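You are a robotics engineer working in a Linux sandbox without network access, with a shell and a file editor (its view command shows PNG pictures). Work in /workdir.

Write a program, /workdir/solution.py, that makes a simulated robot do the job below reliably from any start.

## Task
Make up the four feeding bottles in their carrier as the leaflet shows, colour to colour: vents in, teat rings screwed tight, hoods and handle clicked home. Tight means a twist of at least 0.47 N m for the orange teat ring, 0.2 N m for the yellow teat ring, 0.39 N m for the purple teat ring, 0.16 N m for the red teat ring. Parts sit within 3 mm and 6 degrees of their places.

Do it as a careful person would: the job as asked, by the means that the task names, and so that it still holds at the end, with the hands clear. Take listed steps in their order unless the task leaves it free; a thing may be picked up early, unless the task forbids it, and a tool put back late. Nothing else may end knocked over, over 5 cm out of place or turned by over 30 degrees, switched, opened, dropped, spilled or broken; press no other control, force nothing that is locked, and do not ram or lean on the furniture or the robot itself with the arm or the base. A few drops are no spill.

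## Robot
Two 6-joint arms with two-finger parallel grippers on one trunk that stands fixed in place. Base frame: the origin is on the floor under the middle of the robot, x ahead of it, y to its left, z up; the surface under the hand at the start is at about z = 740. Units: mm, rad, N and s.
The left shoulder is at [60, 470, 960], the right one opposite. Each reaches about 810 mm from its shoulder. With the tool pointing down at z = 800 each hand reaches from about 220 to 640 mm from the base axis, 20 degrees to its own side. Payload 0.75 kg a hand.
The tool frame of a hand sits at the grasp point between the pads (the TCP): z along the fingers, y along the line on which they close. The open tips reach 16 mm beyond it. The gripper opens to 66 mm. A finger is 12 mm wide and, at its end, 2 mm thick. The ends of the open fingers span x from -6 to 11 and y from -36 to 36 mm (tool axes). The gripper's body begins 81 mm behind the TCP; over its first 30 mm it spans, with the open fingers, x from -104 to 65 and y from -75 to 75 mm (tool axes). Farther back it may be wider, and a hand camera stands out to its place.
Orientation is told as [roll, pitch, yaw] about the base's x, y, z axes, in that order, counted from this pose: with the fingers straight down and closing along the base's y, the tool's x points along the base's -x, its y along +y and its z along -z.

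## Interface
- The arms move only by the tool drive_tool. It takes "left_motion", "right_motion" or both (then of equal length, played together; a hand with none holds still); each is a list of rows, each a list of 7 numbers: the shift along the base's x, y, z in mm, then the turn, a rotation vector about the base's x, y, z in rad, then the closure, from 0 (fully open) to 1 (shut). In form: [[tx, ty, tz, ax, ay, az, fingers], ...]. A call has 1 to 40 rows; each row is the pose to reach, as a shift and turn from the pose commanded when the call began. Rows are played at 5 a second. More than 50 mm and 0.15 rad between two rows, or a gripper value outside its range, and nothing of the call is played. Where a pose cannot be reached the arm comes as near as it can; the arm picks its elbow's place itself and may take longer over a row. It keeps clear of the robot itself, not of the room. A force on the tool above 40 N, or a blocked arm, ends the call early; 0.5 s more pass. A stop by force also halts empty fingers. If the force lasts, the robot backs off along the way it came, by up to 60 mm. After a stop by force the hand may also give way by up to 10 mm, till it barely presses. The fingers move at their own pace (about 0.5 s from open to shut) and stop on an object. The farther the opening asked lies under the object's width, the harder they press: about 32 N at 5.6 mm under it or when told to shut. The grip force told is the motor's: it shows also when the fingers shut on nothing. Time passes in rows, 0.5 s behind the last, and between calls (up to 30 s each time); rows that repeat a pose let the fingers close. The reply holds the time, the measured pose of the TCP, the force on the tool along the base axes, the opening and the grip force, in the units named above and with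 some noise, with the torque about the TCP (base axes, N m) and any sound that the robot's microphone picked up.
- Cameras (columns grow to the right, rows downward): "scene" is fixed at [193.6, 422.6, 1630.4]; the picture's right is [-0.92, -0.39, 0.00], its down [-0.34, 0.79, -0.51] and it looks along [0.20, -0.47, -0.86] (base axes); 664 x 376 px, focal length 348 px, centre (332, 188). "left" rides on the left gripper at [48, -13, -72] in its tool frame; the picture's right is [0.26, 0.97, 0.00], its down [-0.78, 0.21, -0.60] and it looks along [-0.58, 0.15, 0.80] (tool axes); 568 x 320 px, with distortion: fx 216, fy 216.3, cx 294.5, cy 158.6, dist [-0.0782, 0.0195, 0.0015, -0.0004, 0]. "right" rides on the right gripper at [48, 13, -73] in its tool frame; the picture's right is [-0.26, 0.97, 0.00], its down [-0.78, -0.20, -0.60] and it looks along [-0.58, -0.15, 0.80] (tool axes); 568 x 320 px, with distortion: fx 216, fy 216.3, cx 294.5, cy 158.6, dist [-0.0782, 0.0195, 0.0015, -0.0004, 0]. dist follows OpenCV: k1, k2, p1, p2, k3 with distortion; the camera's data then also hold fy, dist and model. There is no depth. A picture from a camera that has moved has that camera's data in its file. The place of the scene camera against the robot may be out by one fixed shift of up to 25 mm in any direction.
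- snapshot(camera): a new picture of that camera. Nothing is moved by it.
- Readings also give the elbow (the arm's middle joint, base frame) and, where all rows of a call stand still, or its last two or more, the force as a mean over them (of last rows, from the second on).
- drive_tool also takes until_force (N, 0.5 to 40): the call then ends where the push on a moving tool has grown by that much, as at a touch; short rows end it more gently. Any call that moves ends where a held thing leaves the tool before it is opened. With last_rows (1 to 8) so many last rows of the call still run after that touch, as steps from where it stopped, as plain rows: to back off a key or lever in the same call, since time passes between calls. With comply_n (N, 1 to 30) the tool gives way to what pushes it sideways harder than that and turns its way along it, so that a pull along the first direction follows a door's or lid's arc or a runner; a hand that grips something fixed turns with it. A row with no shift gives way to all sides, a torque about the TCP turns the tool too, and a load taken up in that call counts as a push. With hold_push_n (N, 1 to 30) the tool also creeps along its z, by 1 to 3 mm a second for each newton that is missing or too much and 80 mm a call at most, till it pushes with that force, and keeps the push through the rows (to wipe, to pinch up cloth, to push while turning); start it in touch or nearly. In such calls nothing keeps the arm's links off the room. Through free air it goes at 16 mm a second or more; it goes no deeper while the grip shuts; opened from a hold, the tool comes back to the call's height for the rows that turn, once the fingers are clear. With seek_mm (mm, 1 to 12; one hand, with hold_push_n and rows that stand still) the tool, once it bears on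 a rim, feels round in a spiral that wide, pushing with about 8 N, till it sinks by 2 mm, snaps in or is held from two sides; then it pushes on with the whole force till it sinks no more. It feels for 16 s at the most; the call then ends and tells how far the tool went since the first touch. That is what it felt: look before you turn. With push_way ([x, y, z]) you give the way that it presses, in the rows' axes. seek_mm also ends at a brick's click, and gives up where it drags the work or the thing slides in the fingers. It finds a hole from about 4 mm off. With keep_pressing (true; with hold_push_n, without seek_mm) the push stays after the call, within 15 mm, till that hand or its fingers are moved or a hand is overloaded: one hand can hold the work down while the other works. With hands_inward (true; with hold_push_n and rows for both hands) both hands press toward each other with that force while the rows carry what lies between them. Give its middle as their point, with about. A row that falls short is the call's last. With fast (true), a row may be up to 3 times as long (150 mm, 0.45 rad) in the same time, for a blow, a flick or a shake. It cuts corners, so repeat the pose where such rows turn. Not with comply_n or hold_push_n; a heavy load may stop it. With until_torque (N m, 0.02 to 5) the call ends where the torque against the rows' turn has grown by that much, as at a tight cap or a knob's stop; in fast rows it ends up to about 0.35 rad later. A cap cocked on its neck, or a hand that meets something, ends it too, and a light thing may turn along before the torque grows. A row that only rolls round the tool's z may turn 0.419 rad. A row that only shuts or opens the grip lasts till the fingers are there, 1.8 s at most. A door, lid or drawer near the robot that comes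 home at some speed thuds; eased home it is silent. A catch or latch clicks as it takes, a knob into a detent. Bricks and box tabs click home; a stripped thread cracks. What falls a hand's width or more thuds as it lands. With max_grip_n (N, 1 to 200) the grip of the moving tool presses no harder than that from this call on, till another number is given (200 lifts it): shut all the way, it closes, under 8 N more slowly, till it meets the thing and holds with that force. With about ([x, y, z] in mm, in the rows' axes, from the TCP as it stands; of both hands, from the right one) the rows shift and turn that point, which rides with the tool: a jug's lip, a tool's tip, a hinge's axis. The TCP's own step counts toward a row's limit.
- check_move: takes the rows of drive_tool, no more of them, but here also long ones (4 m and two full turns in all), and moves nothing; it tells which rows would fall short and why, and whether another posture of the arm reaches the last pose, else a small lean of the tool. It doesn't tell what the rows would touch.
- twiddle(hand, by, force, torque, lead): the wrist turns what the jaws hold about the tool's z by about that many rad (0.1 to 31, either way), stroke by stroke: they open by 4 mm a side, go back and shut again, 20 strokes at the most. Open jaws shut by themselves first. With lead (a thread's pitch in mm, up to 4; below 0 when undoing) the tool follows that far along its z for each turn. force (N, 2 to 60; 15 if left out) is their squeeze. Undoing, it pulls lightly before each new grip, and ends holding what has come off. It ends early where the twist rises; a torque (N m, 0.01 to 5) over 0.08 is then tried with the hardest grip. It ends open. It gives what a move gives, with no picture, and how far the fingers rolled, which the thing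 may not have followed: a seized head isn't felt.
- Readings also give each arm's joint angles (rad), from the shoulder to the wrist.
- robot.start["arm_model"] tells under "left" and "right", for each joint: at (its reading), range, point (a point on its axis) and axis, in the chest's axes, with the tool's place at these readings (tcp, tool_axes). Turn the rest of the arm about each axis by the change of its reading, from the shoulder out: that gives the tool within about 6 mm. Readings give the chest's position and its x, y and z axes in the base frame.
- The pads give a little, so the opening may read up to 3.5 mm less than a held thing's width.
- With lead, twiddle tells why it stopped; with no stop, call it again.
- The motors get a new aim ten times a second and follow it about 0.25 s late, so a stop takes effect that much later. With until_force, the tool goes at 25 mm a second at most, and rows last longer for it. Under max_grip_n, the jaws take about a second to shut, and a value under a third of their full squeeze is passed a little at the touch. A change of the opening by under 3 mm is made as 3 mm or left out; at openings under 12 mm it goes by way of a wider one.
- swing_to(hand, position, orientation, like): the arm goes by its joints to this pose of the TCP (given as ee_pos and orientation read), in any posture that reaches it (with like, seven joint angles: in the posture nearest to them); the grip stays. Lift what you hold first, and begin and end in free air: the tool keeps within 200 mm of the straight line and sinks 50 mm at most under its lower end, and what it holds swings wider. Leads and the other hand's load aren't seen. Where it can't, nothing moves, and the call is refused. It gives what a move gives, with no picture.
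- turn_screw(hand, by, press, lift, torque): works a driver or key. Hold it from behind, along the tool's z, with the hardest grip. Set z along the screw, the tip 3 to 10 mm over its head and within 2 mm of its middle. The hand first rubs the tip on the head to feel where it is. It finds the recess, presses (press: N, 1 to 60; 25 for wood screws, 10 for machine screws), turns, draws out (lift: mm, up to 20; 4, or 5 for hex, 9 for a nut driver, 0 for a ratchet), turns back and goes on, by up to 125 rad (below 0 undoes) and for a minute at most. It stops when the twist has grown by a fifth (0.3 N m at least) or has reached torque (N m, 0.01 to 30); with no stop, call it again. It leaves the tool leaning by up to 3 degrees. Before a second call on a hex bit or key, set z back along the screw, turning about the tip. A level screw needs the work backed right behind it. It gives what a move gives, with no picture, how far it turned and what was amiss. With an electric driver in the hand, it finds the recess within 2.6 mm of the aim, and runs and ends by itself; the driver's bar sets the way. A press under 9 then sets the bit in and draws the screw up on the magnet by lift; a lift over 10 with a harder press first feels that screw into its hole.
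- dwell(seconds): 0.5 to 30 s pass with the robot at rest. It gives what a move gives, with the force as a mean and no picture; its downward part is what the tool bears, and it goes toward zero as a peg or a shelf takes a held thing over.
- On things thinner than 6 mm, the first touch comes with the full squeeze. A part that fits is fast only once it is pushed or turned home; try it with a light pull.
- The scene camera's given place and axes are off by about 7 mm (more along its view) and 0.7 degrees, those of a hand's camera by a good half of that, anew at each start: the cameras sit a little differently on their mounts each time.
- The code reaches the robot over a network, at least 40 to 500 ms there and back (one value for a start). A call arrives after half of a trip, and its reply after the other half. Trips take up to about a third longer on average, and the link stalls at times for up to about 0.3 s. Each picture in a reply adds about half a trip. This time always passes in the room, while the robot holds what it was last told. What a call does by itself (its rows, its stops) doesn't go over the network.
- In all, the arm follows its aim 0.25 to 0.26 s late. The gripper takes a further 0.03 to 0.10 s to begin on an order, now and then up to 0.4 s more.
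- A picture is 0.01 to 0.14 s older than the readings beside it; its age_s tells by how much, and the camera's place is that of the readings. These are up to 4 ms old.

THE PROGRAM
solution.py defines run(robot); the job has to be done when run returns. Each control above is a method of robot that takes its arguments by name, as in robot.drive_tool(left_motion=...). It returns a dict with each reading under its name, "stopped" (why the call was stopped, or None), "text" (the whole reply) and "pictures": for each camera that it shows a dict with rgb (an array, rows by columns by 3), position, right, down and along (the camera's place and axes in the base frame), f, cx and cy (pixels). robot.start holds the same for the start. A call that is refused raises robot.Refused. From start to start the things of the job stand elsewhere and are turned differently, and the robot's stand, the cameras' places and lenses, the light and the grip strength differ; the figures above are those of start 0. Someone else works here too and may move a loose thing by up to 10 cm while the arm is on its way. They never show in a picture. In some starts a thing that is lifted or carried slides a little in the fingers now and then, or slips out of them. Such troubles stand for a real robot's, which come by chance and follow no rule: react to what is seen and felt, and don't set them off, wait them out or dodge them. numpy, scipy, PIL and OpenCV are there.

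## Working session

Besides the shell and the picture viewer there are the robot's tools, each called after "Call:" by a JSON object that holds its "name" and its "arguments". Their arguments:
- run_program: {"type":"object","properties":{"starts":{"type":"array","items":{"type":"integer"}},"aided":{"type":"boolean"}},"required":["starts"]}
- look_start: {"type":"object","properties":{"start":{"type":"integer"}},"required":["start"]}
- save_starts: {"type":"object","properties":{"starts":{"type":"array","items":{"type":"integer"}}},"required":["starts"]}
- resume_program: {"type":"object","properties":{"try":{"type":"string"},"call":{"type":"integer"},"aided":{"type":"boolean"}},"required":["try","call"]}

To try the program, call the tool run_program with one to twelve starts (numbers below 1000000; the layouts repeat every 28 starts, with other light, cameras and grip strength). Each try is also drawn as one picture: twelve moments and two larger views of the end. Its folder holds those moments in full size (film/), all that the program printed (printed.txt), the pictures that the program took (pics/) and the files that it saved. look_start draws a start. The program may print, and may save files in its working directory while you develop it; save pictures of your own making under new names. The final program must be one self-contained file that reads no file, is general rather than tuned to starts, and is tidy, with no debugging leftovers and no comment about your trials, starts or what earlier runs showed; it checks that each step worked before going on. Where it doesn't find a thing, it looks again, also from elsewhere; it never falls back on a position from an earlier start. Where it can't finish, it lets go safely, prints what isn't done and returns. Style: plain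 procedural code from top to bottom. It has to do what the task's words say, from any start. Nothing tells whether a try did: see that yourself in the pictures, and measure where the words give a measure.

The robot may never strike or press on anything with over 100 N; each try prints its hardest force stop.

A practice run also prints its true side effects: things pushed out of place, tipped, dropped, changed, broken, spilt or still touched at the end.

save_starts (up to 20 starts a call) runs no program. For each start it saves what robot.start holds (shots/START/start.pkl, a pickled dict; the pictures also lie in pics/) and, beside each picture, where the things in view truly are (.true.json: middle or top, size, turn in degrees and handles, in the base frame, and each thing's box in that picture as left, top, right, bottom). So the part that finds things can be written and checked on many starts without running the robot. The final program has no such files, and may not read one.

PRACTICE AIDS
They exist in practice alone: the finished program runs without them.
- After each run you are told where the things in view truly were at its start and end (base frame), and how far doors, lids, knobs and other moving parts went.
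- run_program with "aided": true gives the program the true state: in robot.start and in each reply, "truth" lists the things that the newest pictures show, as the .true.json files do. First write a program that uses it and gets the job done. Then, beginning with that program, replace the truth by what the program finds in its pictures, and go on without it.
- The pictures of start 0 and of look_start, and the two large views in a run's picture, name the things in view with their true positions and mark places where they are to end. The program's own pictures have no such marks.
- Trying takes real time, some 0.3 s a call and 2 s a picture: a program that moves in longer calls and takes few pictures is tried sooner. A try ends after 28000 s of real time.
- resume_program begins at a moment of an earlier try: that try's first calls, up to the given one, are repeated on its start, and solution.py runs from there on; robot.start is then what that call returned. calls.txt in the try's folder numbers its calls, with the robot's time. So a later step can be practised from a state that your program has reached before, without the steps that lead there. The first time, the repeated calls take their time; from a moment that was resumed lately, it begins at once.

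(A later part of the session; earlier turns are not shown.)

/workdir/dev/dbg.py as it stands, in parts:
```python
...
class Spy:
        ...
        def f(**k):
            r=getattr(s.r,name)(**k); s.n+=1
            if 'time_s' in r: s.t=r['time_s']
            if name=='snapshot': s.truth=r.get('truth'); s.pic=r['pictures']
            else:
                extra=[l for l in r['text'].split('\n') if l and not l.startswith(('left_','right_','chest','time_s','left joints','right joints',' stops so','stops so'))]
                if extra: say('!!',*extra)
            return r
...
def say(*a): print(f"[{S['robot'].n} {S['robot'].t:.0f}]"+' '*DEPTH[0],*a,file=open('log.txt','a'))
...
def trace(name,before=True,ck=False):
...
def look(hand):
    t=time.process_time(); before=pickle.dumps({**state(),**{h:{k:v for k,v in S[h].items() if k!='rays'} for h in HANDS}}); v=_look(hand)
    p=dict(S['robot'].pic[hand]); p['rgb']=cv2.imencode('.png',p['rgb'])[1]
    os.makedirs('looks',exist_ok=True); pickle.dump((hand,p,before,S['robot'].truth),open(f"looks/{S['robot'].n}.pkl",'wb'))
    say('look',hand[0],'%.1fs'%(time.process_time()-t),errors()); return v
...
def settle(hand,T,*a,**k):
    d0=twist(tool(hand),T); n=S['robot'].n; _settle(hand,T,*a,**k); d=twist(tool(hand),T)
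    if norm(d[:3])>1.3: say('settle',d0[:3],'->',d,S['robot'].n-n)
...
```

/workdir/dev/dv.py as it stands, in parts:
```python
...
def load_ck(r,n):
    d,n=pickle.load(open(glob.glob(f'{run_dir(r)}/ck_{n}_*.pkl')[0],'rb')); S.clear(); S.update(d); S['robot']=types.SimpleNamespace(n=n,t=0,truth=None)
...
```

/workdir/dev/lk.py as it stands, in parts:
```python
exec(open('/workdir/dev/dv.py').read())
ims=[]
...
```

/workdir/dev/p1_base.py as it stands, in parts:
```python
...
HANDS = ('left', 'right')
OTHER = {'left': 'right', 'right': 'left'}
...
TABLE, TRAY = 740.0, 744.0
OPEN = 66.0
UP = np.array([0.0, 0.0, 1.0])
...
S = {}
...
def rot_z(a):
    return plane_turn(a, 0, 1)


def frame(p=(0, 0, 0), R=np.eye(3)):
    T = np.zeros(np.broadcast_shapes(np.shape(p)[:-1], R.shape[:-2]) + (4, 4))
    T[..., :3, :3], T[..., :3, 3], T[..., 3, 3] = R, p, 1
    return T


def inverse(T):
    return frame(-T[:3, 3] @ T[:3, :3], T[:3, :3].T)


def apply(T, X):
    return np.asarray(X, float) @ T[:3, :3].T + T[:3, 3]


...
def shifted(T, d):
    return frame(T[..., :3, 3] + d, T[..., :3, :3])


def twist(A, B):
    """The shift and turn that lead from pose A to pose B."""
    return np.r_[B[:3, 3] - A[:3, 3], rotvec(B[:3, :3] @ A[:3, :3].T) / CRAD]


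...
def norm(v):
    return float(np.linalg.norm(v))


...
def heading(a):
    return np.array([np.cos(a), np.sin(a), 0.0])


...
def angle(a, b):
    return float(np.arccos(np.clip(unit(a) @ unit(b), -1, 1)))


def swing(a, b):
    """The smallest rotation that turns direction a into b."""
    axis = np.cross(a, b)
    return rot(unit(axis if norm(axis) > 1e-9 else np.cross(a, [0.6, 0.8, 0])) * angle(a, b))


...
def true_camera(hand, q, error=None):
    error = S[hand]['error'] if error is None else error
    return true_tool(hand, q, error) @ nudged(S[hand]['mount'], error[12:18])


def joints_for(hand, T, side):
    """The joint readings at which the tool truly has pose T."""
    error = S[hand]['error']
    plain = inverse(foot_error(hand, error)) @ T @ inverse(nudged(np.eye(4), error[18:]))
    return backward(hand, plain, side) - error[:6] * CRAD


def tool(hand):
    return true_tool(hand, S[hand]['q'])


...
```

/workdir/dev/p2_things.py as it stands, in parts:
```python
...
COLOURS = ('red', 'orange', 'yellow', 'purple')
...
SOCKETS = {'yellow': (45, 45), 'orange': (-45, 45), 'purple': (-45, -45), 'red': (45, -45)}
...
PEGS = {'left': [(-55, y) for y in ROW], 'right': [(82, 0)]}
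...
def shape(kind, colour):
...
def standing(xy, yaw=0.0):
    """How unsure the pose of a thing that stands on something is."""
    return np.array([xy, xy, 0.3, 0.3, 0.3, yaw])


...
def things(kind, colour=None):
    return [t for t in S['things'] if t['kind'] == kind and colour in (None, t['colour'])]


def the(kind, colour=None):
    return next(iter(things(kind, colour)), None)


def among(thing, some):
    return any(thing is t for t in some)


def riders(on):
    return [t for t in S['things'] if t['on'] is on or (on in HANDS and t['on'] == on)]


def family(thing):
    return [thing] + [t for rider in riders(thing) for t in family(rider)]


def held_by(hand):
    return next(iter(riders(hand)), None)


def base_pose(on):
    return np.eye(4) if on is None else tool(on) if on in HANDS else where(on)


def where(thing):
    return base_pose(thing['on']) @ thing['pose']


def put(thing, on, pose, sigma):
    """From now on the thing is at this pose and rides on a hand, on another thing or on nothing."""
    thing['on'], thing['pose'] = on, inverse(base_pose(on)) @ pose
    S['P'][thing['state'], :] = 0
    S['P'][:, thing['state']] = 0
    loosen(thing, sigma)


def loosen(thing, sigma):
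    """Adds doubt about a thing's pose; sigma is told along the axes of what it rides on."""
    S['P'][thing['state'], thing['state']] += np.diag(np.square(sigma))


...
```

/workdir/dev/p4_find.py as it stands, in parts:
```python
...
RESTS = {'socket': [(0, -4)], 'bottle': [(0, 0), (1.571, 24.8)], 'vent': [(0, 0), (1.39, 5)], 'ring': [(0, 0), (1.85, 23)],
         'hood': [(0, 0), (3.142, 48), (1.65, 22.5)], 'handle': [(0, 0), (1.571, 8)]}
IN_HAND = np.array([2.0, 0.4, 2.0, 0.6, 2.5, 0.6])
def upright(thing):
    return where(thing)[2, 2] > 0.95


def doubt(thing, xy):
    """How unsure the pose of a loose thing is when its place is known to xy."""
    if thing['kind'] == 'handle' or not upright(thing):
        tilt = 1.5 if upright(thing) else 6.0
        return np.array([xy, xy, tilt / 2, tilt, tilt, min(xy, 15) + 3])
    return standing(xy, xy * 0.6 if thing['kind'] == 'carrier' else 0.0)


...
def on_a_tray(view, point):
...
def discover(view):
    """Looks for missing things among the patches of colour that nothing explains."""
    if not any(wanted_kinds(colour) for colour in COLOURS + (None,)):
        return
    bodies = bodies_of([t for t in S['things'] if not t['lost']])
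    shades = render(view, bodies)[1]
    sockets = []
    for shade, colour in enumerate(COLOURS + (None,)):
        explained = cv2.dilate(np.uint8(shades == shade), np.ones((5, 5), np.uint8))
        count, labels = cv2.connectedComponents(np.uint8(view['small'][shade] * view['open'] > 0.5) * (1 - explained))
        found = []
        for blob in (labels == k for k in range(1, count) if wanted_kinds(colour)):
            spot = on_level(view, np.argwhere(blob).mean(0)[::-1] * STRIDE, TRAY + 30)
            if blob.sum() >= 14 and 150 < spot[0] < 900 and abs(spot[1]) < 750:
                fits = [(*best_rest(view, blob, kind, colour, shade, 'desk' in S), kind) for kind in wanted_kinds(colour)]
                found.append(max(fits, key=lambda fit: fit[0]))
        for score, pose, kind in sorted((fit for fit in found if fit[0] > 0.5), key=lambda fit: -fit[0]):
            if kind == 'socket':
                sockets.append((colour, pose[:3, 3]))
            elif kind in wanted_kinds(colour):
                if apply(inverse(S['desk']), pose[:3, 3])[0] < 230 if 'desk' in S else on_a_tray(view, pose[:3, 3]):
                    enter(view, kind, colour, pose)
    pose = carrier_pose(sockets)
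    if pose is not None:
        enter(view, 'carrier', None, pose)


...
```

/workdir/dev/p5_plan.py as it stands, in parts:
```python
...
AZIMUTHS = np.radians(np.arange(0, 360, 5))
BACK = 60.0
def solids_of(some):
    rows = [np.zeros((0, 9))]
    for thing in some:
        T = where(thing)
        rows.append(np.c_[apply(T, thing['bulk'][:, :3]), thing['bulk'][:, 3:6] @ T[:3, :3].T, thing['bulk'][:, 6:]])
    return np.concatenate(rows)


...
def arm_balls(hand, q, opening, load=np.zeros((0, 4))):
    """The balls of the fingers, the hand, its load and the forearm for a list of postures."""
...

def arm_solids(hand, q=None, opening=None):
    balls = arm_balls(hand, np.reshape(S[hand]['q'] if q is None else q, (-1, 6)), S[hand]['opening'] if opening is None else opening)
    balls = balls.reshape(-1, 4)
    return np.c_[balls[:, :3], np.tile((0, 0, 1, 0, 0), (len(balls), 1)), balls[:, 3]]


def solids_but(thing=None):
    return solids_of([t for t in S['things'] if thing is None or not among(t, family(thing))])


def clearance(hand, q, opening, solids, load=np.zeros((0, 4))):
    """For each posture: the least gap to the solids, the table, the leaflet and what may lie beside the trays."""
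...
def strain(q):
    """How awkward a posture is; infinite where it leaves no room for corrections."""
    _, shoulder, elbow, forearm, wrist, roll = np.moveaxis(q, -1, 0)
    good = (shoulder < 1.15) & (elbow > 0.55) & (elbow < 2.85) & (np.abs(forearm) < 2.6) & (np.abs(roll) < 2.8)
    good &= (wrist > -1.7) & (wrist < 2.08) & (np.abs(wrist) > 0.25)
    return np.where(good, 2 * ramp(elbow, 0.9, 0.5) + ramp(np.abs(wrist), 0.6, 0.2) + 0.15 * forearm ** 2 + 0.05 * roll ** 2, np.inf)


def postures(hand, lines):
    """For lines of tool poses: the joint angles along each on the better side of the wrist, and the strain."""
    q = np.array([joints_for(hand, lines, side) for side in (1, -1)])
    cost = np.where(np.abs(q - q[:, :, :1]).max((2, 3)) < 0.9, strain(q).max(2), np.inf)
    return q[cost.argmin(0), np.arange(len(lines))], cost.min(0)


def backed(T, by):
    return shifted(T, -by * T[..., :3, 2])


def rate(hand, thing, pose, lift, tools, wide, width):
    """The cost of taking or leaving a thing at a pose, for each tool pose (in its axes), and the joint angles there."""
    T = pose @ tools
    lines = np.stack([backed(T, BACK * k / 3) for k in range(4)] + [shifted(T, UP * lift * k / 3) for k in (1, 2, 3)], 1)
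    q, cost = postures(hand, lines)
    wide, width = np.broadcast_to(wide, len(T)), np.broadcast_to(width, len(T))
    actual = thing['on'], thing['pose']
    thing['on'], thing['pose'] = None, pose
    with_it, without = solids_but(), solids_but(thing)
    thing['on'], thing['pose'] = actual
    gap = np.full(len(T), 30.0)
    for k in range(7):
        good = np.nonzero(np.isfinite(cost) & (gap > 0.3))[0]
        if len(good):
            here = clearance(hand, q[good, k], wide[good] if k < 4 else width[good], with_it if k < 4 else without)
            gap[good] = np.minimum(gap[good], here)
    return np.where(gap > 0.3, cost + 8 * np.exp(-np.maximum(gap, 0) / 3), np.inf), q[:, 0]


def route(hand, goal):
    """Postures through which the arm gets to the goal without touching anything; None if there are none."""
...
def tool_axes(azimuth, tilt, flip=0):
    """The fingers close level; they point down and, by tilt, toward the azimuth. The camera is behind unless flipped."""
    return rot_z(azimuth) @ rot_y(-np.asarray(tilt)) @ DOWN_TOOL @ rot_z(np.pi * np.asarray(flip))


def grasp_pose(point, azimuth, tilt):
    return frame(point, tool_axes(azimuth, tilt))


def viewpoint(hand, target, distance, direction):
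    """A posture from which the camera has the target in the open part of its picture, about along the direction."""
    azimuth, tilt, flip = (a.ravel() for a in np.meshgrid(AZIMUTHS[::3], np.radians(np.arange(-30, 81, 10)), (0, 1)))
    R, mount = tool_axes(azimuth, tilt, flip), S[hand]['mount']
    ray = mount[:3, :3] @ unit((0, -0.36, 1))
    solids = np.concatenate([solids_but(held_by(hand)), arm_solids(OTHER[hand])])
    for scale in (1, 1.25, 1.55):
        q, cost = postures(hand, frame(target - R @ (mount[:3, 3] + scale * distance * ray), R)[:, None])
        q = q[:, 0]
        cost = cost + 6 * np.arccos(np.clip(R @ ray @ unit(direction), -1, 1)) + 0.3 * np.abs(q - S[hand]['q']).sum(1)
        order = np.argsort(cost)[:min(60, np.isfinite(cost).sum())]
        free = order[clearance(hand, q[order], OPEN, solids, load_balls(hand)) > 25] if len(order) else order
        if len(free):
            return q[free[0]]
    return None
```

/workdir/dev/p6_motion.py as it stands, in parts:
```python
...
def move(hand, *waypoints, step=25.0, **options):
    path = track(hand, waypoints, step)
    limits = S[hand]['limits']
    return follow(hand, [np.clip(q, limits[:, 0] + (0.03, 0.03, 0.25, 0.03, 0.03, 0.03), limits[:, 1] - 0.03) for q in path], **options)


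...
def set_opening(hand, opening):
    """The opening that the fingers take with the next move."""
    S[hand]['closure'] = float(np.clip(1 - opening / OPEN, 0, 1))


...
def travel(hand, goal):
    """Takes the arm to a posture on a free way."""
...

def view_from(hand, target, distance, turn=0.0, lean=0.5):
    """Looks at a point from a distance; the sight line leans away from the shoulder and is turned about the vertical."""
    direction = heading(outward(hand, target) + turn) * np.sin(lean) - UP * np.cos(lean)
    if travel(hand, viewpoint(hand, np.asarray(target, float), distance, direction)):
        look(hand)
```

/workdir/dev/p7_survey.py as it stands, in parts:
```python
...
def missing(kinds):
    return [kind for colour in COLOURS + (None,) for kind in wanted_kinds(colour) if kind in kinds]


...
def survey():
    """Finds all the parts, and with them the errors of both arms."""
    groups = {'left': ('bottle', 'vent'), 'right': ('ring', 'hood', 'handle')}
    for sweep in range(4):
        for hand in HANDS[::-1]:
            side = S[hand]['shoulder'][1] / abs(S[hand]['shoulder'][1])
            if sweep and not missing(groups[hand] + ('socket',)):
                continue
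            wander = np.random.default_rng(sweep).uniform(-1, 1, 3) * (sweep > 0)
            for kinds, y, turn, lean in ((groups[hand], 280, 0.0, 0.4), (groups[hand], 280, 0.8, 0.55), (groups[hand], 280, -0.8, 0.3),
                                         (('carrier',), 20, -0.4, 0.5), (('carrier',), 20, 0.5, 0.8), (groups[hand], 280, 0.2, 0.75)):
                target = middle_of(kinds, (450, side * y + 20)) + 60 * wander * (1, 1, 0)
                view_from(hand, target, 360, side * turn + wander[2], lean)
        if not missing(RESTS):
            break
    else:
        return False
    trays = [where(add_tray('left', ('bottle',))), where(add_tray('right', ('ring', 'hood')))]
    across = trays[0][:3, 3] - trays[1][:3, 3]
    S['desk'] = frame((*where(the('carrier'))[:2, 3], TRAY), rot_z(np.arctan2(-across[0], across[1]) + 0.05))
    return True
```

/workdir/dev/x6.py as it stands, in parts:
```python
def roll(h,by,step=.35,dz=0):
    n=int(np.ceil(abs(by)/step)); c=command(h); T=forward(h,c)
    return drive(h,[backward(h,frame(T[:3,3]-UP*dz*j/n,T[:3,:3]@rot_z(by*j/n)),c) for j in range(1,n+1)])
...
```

View /workdir/v/a.png

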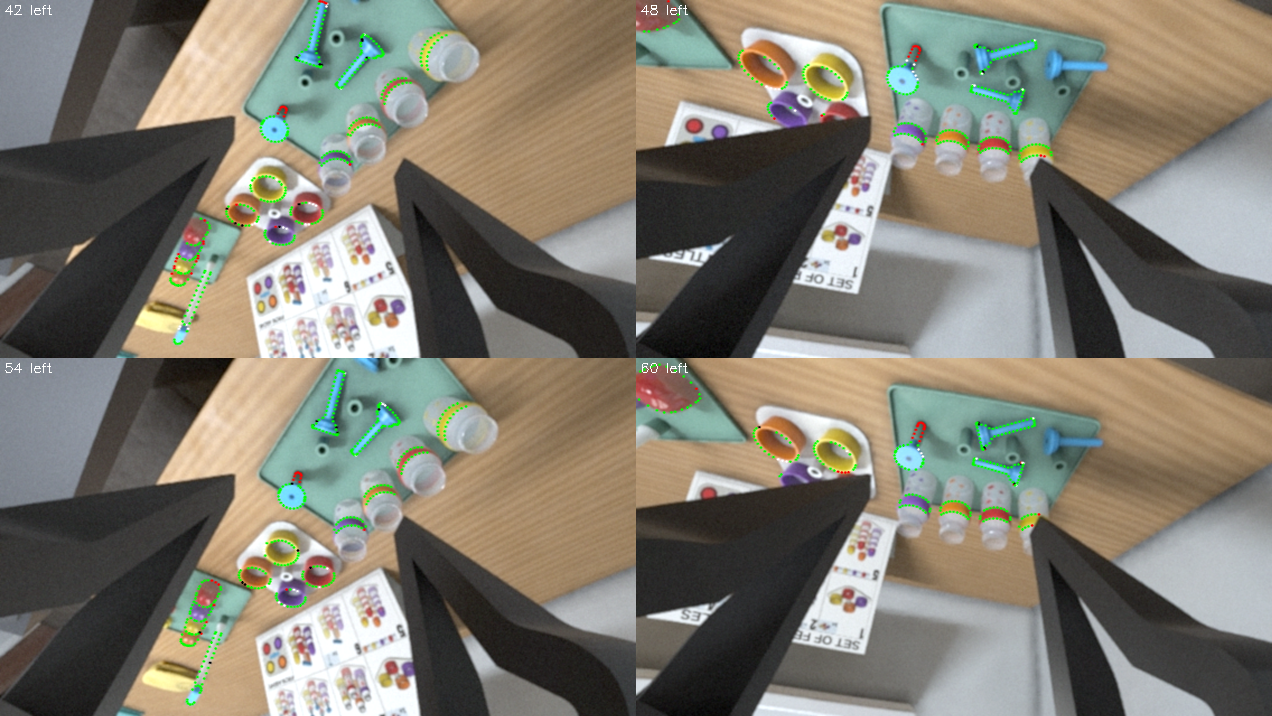

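```bash
cd /workdir/dev; python3 - <<'E'
s=open('p4_find.py').read()
s=s.replace("""                if apply(inverse(S['desk']), pose[:3, 3])[0] < 230 if 'desk' in S else on_a_tray(view, pose[:3, 3]):""","""                foot = apply(pose, (0, 0, 50 * (kind == 'vent')))
                if apply(inverse(S['desk']), foot)[0] < 230 if 'desk' in S else on_a_tray(view, foot):""")
open('p4_find.py','w').write(s)
s=open('p7_survey.py').read()
s=s.replace("        if not missing(RESTS):\n","        if not missing(set(RESTS) - {'vent'}):\n")
s=s.replace('''"""Finds all the parts, and''','''"""Finds the parts, and''')
s+='''

def nearer_hand(point):
    return min(HANDS, key=lambda hand: norm(S[hand]['shoulder'] - point))


def rest(hand):
    """Takes a hand up and to its own side."""
    shoulder = S[hand]['shoulder']
    inward = -0.35 * np.sign(shoulder[1])
    return travel(hand, joints_for(hand, grasp_pose(shoulder + 290 * heading(inward) + UP * 110, inward, 0.25), 1))


def search(found, near):
    """Looks round a point and then over the whole table, till found() says that it is enough."""
    sweep = [apply(S['desk'], (x, y, 20)) for x in (-20, 130, -110) for y in (0, 220, -220, 440, -440)]
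    stops = [(near, turn, lean) for turn, lean in ((0, 0.3), (1.0, 0.6), (-1.0, 0.6))]
    stops += [(point, turn, 0.35) for turn in (0, 1.2) for point in sorted(sweep, key=lambda p: norm(p - near))]
    for point, turn, lean in stops:
        if found():
            break
        hand = nearer_hand(point)
        if norm(tool(OTHER[hand])[:3, 3] - point) < 300:
            rest(OTHER[hand])
        view_from(hand, np.r_[point[:2], TRAY + 40], 320, turn, lean)
    return found()
'''
open('p7_survey.py','w').write(s)
s=open('p5_plan.py').read()
s=s.replace('''def viewpoint(hand, target, distance, direction):''','''def viewpoint(hand, target, distance, direction, others=None):''')
s=s.replace('''    solids = np.concatenate([solids_but(held_by(hand)), arm_solids(OTHER[hand])])
    for scale''','''    solids = np.concatenate([solids_but(held_by(hand)), arm_solids(OTHER[hand], others)])
    for scale''')
s=s.replace("def arm_solids(hand, q=None, opening=None):\n    balls = arm_balls(hand, np.reshape(S[hand]['q'] if q is None else q, (-1, 6)), S[hand]['opening'] if opening is None else opening)\n    balls = balls.reshape(-1, 4)\n",
"def arm_solids(hand, more=None):\n    \"\"\"The room that an arm takes up now and, with some to spare, in more postures.\"\"\"\n    balls = arm_balls(hand, S[hand]['q'][None], S[hand]['opening'])[0]\n    if more is not None:\n        balls = np.concatenate([balls, *arm_balls(hand, np.array(more), OPEN) + (0, 0, 0, 25)])\n")
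s=s.replace("np.inf), q[:, 0]\n\n\ndef route","np.inf), q\n\n\ndef route").replace("and the joint angles there.","and the postures of its lines.")
s=s.replace("def rate(hand, thing, pose, lift, tools, wide, width):","""def lift_for(thing, pose):
    \"\"\"How far a thing at this pose has to rise to be free of what it stands in.\"\"\"
    if pose[2, 2] < 0.9:
        return 45.0
    rows = solids_but(thing)
    around = (np.abs(rows[:, 5]) > 0.9) & (np.linalg.norm(rows[:, :2] - pose[:2, 3], axis=1) < rows[:, 6] + 3)
    return max([25.0, *(rows[around, 2] + rows[around, 7] - pose[2, 3] + 12)])


def rate(hand, thing, pose, tools, wide, width):""").replace("    T = pose @ tools\n","    T, lift = pose @ tools, lift_for(thing, pose)\n")
open('p5_plan.py','w').write(s)
s=open('p6_motion.py').read()
s=s.replace('''def view_from(hand, target, distance, turn=0.0, lean=0.5):''','''def view_from(hand, target, distance, turn=0.0, lean=0.5, others=None):''')
s=s.replace('''    if travel(hand, viewpoint(hand, np.asarray(target, float), distance, direction)):
        look(hand)
''','''    arrived = travel(hand, viewpoint(hand, np.asarray(target, float), distance, direction, others))
    if arrived:
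        look(hand)
    return arrived
''')
open('p6_motion.py','w').write(s)
E
cat > p8_carry.py <<'E'


# ---------------------------------------------------------------- taking and placing

# Grips: height on the thing's axis, depth beyond the TCP, width there, opening beforehand, tilts of the hand in degrees.
GRIPS = {'bottle': [(106, 10, 36, 58, range(0, 61, 10)), (70, 4, 49.6, 66, range(0, 61, 15)), (74, 3, 49.6, 66, [88])],
         'capped': [(106, 10, 47, 66, range(0, 61, 10)), (70, 4, 49.6, 66, range(30, 61, 15)), (74, 3, 49.6, 66, [88])],
         'vent': [(73, 8, 35.8, 52, range(0, 101, 10))],
         'ring': [(7, 10.5, 47, 64, range(0, 101, 10))],
         'hood': [(14, 8, 45, 60, range(0, 131, 10))],
         'handle': [(187, 8, 16, 40, range(0, 71, 10)), (100, 5, 14, 40, [75, 90])]}
LEEWAY = {'bottle': (3.5, 4), 'vent': (3.5, 7), 'ring': (3, 5), 'hood': (3, 6), 'handle': (3, 6)}


def grips_of(thing):
    """Rows of: height, depth, width, opening, tilt, flip."""
    kind = 'capped' if thing['kind'] == 'bottle' and any(t['kind'] == 'ring' for t in riders(thing)) else thing['kind']
    return np.array([(*grip[:4], np.radians(tilt), flip) for grip in GRIPS[kind] for tilt in grip[4] for flip in (0, 1) if tilt or not flip])


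def grip_poses(thing):
    """The tool's pose in the thing's axes, for each grip and azimuth."""
    height, depth, _, _, tilt, flip = grips_of(thing).T[..., None]
    R = tool_axes(AZIMUTHS, tilt, flip)
    pad = 0.0 if thing['kind'] == 'ring' else 3.0
    return frame(UP * height[..., None] - pad * R[..., 0] - depth[..., None] * R[..., 2], R)


def grip_costs(hand, thing, pose):
    """The cost of taking or leaving the thing at a pose, for each grip and azimuth."""
    grips, tools = grips_of(thing), grip_poses(thing)
    if norm(pose[:3, 3] - S[hand]['shoulder']) > 900:
        return np.full(tools.shape[:2], np.inf)
    wide, width = (np.repeat(grips[:, k], len(AZIMUTHS)) for k in (3, 2))
    cost = rate(hand, thing, pose, tools.reshape(-1, 4, 4), wide, width)[0].reshape(tools.shape[:2])
    T = pose @ tools
    cost = cost + 0.8 * np.arccos(np.clip(-T[..., 2, 2], -1, 1)) + 12 * np.abs(T[..., 2, 1]) * (pose[2, 2] < 0.9)
    if thing['kind'] == 'handle':
        cost[(grips[:, :1] > 180) & (np.abs(np.sin(AZIMUTHS)) > 0.01)] = np.inf
    return cost


def leaving_costs(hand, thing, pose):
    """The same for a place where the thing may be turned as suits the arm."""
    cost = grip_costs(hand, thing, pose)
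    if thing['kind'] == 'handle':
        return np.minimum(cost, np.roll(cost, len(AZIMUTHS) // 2, 1))
    return np.broadcast_to(cost.min(1, keepdims=True), cost.shape)


def spots_for(thing):
    """Free places where a thing can stand while it is gripped anew."""
    spots = []
    for tray in things('tray'):
        if thing['kind'] in ('vent', 'handle'):
            places = PEGS[tray['colour']] if (tray['colour'] == 'left') == (thing['kind'] == 'vent') else []
        else:
            places = [(x, y) for x in ((50, 0) if tray['colour'] == 'left' else (-62, 15)) for y in (-99, -66, 0, 66, 99)]
        spots += [shifted(where(tray), where(tray)[:3, :2] @ xy) for xy in places]
    rows = solids_of([t for t in S['things'] if t['kind'] != 'tray' and not among(t, family(thing))])
    size = np.where(np.abs(rows[:, 5]) > 0.9, rows[:, 6], np.hypot(rows[:, 6], rows[:, 7]))
    return [T for T in spots if (np.linalg.norm(rows[:, :2] - T[:2, 3], axis=1) > size + thing['bulk'][:, 6].max() + 6).all()]


def holding(hand):
    """Whether the fingers still have the thing; if not, it counts as lost below the hand."""
    thing = held_by(hand)
    if thing is not None and S[hand]['opening'] < thing['width'] - 7:
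        pose = where(thing)
        put(thing, None, frame((*pose[:2, 3], TRAY)), standing(30))
        thing['lost'] = True
    return held_by(hand) is not None


def make_room(hand, lines, watch=None):
    """Takes the other arm out of the way of these postures, if need be to where it can watch a point."""
    other = OTHER[hand]
    clear = clearance(other, S[other]['q'][None], OPEN, arm_solids(hand, lines))[0] > 5
    if watch is None or held_by(other):
        return clear or rest(other)
    Y = apply(inverse(true_camera(other, S[other]['q'])), watch)
    if clear and norm(Y) < 480 and abs(Y[0]) < 0.6 * Y[2] and -0.62 < Y[1] / Y[2] < -0.15:
        return True
    return view_from(other, watch, 370, 0.0, 0.95, lines) or clear or rest(other)


def pick(hand, thing, grip, azimuth):
    """Takes a thing with one of its grips and lifts it free."""
    height, _, width, wide = grips_of(thing)[grip, :4]
    G = grip_poses(thing)[grip, azimuth]
    planned = where(thing)
    lines = rate(hand, thing, planned, G[None], wide, width)[1][0]
    set_opening(hand, wide)
    if not (make_room(hand, lines[[0, 3, 6]]) and travel(hand, lines[3])):
        return False
    for back in (BACK, 22):
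        loosen(thing, doubt(thing, 3 if back == BACK else 1))
        look(hand)
        if thing['lost'] or norm(twist(planned @ G, where(thing) @ G)[:3]) > 12:
            move(hand, backed(tool(hand), BACK - back))
            return False
        T = backed(where(thing) @ G, 22 * (back == BACK))
        if not move(hand, T, step=20):
            return False
        settle(hand, T, 1.0, 2)
    lift, before = lift_for(thing, where(thing)), where(thing)
    set_grip(hand, 0)
    if abs(S[hand]['opening'] - width + 1.5) > 5:
        set_grip(hand, wide)
        move(hand, backed(tool(hand), BACK))
        loosen(thing, doubt(thing, 10))
        look(hand)
        return False
    pose = inverse(tool(hand)) @ before
    point, axis = apply(pose, UP * height), pose[:3, 2]
    R = swing(axis, axis * (1, 0, 1)) @ pose[:3, :3]
    if thing['on'] is not None:
        loosen(root_of(thing), doubt(root_of(thing), 1.5))
    put(thing, hand, tool(hand) @ frame(point * (1, 0, 1) - R[:, 2] * height, R), IN_HAND * 0.6)
    thing.update(grip=(grip, azimuth), width=width, wide=wide)
    move(hand, shifted(tool(hand), UP * lift), step=12)
    if holding(hand):
        look(hand)
    return holding(hand)


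def root_of(thing):
    return root_of(thing['on']) if isinstance(thing['on'], dict) else thing


def let_go(hand, on, pose, sigma):
    thing = held_by(hand)
    set_grip(hand, thing['wide'])
    put(thing, on, pose, sigma)
    move(hand, backed(tool(hand), BACK), step=15)


def hover(hand, on, seat):
    """Brings the held thing over its seat. Gives the tool's pose as a function of the thing's height over the seat."""
    thing, goal = held_by(hand), base_pose(on) @ seat
    turns = frame(R=rot_z(np.array([0, np.pi]) if thing['kind'] == 'handle' else AZIMUTHS))
    cost, lines = rate(hand, thing, goal, turns @ inverse(thing['pose']), thing['wide'], thing['width'])
    k = (cost + 0.2 * np.abs(lines[:, 0] - S[hand]['q']).sum(1)).argmin()
    if np.isfinite(cost[k]) and make_room(hand, lines[k, [0, 3, 6]], on and goal[:3, 3] + UP * 50):
        if travel(hand, lines[k, 6]) and holding(hand):
            return lambda height: shifted(base_pose(on) @ seat @ turns[k], UP * height) @ inverse(thing['pose'])
    return None


def aim_at(hand, aim, height, on):
    """Looks with both hands and sets the held thing right at a height over its seat."""
    thing = held_by(hand)
    loosen(thing, IN_HAND * 0.7)
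    loosen(root_of(on), doubt(root_of(on), 1.5))
    for _ in range(3):
        before = aim(height)
        look(OTHER[hand])
        look(hand)
        if root_of(on)['lost'] or not holding(hand) or norm(twist(before, aim(height))[:3]) > 25:
            return False
        off = twist(tool(hand), aim(height))
        settle(hand, aim(height))
        if norm(off[:2]) < 3 and norm(off[3:5]) < 2:
            break
    return holding(hand)


def lower(hand, aim, height, step=6):
    """Lowers the held thing; tells whether it got there."""
    moved = move(hand, aim(height), step=step, free=False)
    return moved and tool(hand)[2, 3] - aim(height)[2, 3] < 4.5


def place(hand, on, seat):
    """Puts the held thing on a seat, which is given in the axes of the thing that it goes on, or on a free spot."""
    thing = held_by(hand)
    entry = lift_for(thing, base_pose(on) @ seat) - 12
    last = 3.0 if thing['kind'] == 'vent' else -0.5
    aim = hover(hand, on, seat)
    if aim is None:
        return False
    for _ in range(3):
        if on is None:
            look(hand)
            settle(hand, aim(entry + 6), 1.2, 2)
        elif not aim_at(hand, aim, entry + 7, on):
            return False
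        if lower(hand, aim, max(entry - 9, last)) and holding(hand) and lower(hand, aim, last, 10):
            if not holding(hand):
                return False
            settle(hand, aim(last), 1.5, 1)
            pose = where(thing)
            pose = frame((*pose[:2, 3], seat[2, 3]), swing(pose[:3, 2], UP) @ pose[:3, :3]) if on is None else aim(0) @ thing['pose']
            let_go(hand, on, pose, standing(2) if on is None else np.array([1.0, 1.0, 2.0, 2.0, 2.0, 0]))
            if on is not None:
                loosen(root_of(on), doubt(root_of(on), 1.5))
            return True
        move(hand, aim(entry + 10), step=12)
        if not holding(hand):
            return False
    return False


def best_grip(costs):
    """The cost, hand, grip and azimuth of the cheapest entry."""
    return min(((cost.min(), hand, *np.unravel_index(cost.argmin(), cost.shape)) for hand, cost in costs.items()), key=lambda o: o[0])


def best_detour(thing, first, wanted):
    """The cheapest way by a spot: its cost, the first hand, grip and azimuth, and the spot."""
    best = (np.inf,)
    hands = [hand for hand in HANDS if np.isfinite(first[hand]).any() or np.isfinite(wanted[hand]).any()]
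    for spot in spots_for(thing):
        there = {hand: leaving_costs(hand, thing, spot) for hand in hands}
        onward = best_grip({hand: there[hand] + wanted[hand] for hand in hands})[0]
        cost, *how = best_grip({hand: there[hand] + first[hand] for hand in hands})
        best = min(best, (cost + onward + 3, *how, spot), key=lambda o: o[0])
    return best


def take(thing, wanted):
    """Gets a thing into a hand with a grip for which wanted(hand) tells a finite cost; gives that hand."""
    refused = {hand: np.zeros(grip_poses(thing).shape[:2]) for hand in HANDS}
    for _ in range(8):
        if thing['on'] in HANDS:
            holding(thing['on'])
        if thing['lost'] and not search(lambda: not thing['lost'], where(thing)[:3, 3]):
            return None
        onward = {hand: wanted(hand) for hand in HANDS}
        if thing['on'] in HANDS:
            first = {hand: refused[hand] + np.inf for hand in HANDS}
            first[thing['on']][thing['grip']] = 0
        else:
            first = {hand: grip_costs(hand, thing, where(thing)) + refused[hand] + (np.inf if held_by(hand) else 0) for hand in HANDS}
        plan = (*best_grip({hand: first[hand] + onward[hand] for hand in HANDS}), None)
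        if plan[0] > 9 and not (thing['on'] in HANDS and np.isfinite(plan[0])):
            plan = min(plan, best_detour(thing, first, onward), key=lambda o: o[0])
        if not np.isfinite(plan[0]):
            return None
        _, hand, grip, azimuth, spot = plan
        if thing['on'] != hand and not pick(hand, thing, grip, azimuth):
            refused[hand][grip, np.arange(azimuth - 2, azimuth + 3) % len(AZIMUTHS)] += 1
        elif spot is None:
            return hand
        elif place(hand, None, spot):
            look(hand)
    return None


def confirm(thing, seat, hand):
    """Looks whether a thing sits on its seat; if not, it counts as loose."""
    seen = 0
    for k, (viewer, turn) in enumerate(((hand, None), (OTHER[hand], None), (hand, 0.0), (hand, 1.0), (hand, -1.0))):
        if turn is None:
            look(viewer)
        elif not view_from(viewer, apply(where(thing), UP * thing['bulk'][-1, 2]), 220, turn, 0.7):
            continue
        seen += thing['support'] > 0.5
        if seen and k > 0:
            break
    shift, tilt = LEEWAY[thing['kind']]
    top = UP * thing['bulk'][-1, 2]
    if seen and norm(apply(thing['pose'], top) - apply(seat, top)) < shift + 1.5 and abs(thing['pose'][2, 3] - seat[2, 3]) < shift \
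            and np.degrees(angle(thing['pose'][:3, 2], seat[:3, 2])) < tilt:
        pose = frame(seat[:3, 3], swing(thing['pose'][:3, 2], seat[:3, 2]) @ thing['pose'][:3, :3])
        put(thing, thing['on'], base_pose(thing['on']) @ pose, standing(0.7))
        return True
    put(thing, None, where(thing), np.array([4, 4, 3, 5, 5, 0]))
    thing['lost'] = not seen
    return False


def bring(thing, on, seat):
    """Takes a thing from wherever it is and seats it."""
    for _ in range(5):
        if root_of(on)['lost'] and not search(lambda: not root_of(on)['lost'], where(on)[:3, 3]):
            return False
        hand = take(thing, lambda hand: leaving_costs(hand, thing, where(on) @ seat))
        if hand is None:
            return False
        if place(hand, on, seat) and confirm(thing, seat, hand):
            return True
    return False
E
cat > p9_job.py <<'E'


# ---------------------------------------------------------------- the job

VENT_SEAT = frame((0, 0, 41.5))


def socket_seat(colour):
    return frame((*SOCKETS[colour], 6))


def far_first():
    return sorted(COLOURS, key=lambda colour: -norm((where(the('carrier')) @ socket_seat(colour))[:3, 3] - S['left']['shoulder']))


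def part_on(thing, kind):
    return next((t for t in riders(thing) if t['kind'] == kind), None)


def seat_bottle(colour):
    bottle = the('bottle', colour)
    return bottle['on'] is the('carrier') or bring(bottle, the('carrier'), socket_seat(colour))


def fit_vent(colour):
    bottle = the('bottle', colour)
    for _ in range(3):
        if part_on(bottle, 'vent'):
            break
        loose = lambda: [t for t in things('vent') if not isinstance(t['on'], dict) and not t['lost']]
        if not search(loose, where(the('tray', 'left'))[:3, 3]):
            break
        onward = leaving_costs('left', loose()[0], where(bottle) @ VENT_SEAT)
        costs = [(grip_costs('left', t, where(t)) + np.minimum(onward, 50)).min() - 100 * (t['on'] is not None) for t in loose()]
        bring(loose()[np.argmin(costs)], bottle, VENT_SEAT)
    return part_on(bottle, 'vent') is not None
E
cat >> dbg.py <<'E'
for _n in('seat_bottle','fit_vent','screw_ring','click_hood','click_handle'):
    if _n in globals(): trace(_n,True,1)
for _n in('pick','place','search','rest','confirm'): trace(_n)
for _n in('hover','aim_at','travel','take','make_room'): trace(_n,False)
_lower=lower
def lower(hand,aim,height,*a):
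    r=_lower(hand,aim,height,*a); say('lower %.0f'%height,twist(aim(height),tool(hand))[:3],np.array(S['reply'][hand+'_ft_force']),r); return r
_set_grip=set_grip
def set_grip(hand,o,**k):
    r=_set_grip(hand,o,**k)
    if o==0: say('shut',hand[0],r[hand+'_opening'],r[hand+'_grip_force'])
    return r
_pick=pick
def pick(hand,thing,grip,az):
    g=grips_of(thing)[grip]; say('grip h%.0f tilt %.0f flip %d'%(g[0],np.degrees(g[4]),g[5])); return _pick(hand,thing,grip,az)
E
cat > t26.py <<'E'
exec(open('/workdir/dev/dv.py').read())
load_ck('019_22',25)
def teleport(t,on,seat): put(t,on,where(on)@seat,standing(.5))
def show(tag,t,on,seat):
    t0=time.time(); o={h:leaving_costs(h,t,where(on)@seat) for h in HANDS}; f={h:grip_costs(h,t,where(t)) for h in HANDS}
    c,h,g,a=best_grip({h:o[h]+f[h] for h in HANDS}); G=grips_of(t)[g]
    print(tag,t['name'],'%.1f'%c,h,G[0],round(np.degrees(G[4])),G[5],'pick %.1f place %.1f'%(f[h][g,a],o[h][g,a]),'%.1fs'%(time.time()-t0),end=' ')
    if c>9: t0=time.time(); d=best_detour(t,f,o); print('detour %.1f'%d[0],d[1:4],'%.1fs'%(time.time()-t0),end='')
    print(); teleport(t,on,seat)
for c in far_first(): show('B',the('bottle',c),the('carrier'),socket_seat(c))
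for c,v in zip(far_first(),sorted(things('vent'),key=lambda t:not upright(t))): show('V%d'%upright(v),v,the('bottle',c),VENT_SEAT)
t0=time.time(); print(len(route('left',joints_for('left',grasp_pose(np.array([400,300,800.]),0,0),1))),time.time()-t0)
E
python3 t26.py
```

```text
B yellow bottle 1.9 left 106.0 30 0.0 pick 1.0 place 0.9 0.5s 
B orange bottle 1.4 left 106.0 20 0.0 pick 0.7 place 0.7 0.5s 
B red bottle 1.3 left 106.0 10 0.0 pick 0.6 place 0.7 0.7s 
B purple bottle 0.8 left 106.0 0 0.0 pick 0.4 place 0.4 0.8s 
V1 vent 3.2 left 73.0 40 1.0 pick 1.2 place 2.0 0.4s 
V1 vent 2.5 left 73.0 20 0.0 pick 1.1 place 1.5 0.3s 
V0 vent 3.5 left 73.0 80 0.0 pick 1.3 place 2.2 0.2s 
V0 vent 2.9 left 73.0 80 0.0 pick 0.7 place 2.2 0.4s 
1 0.018013954162597656
```

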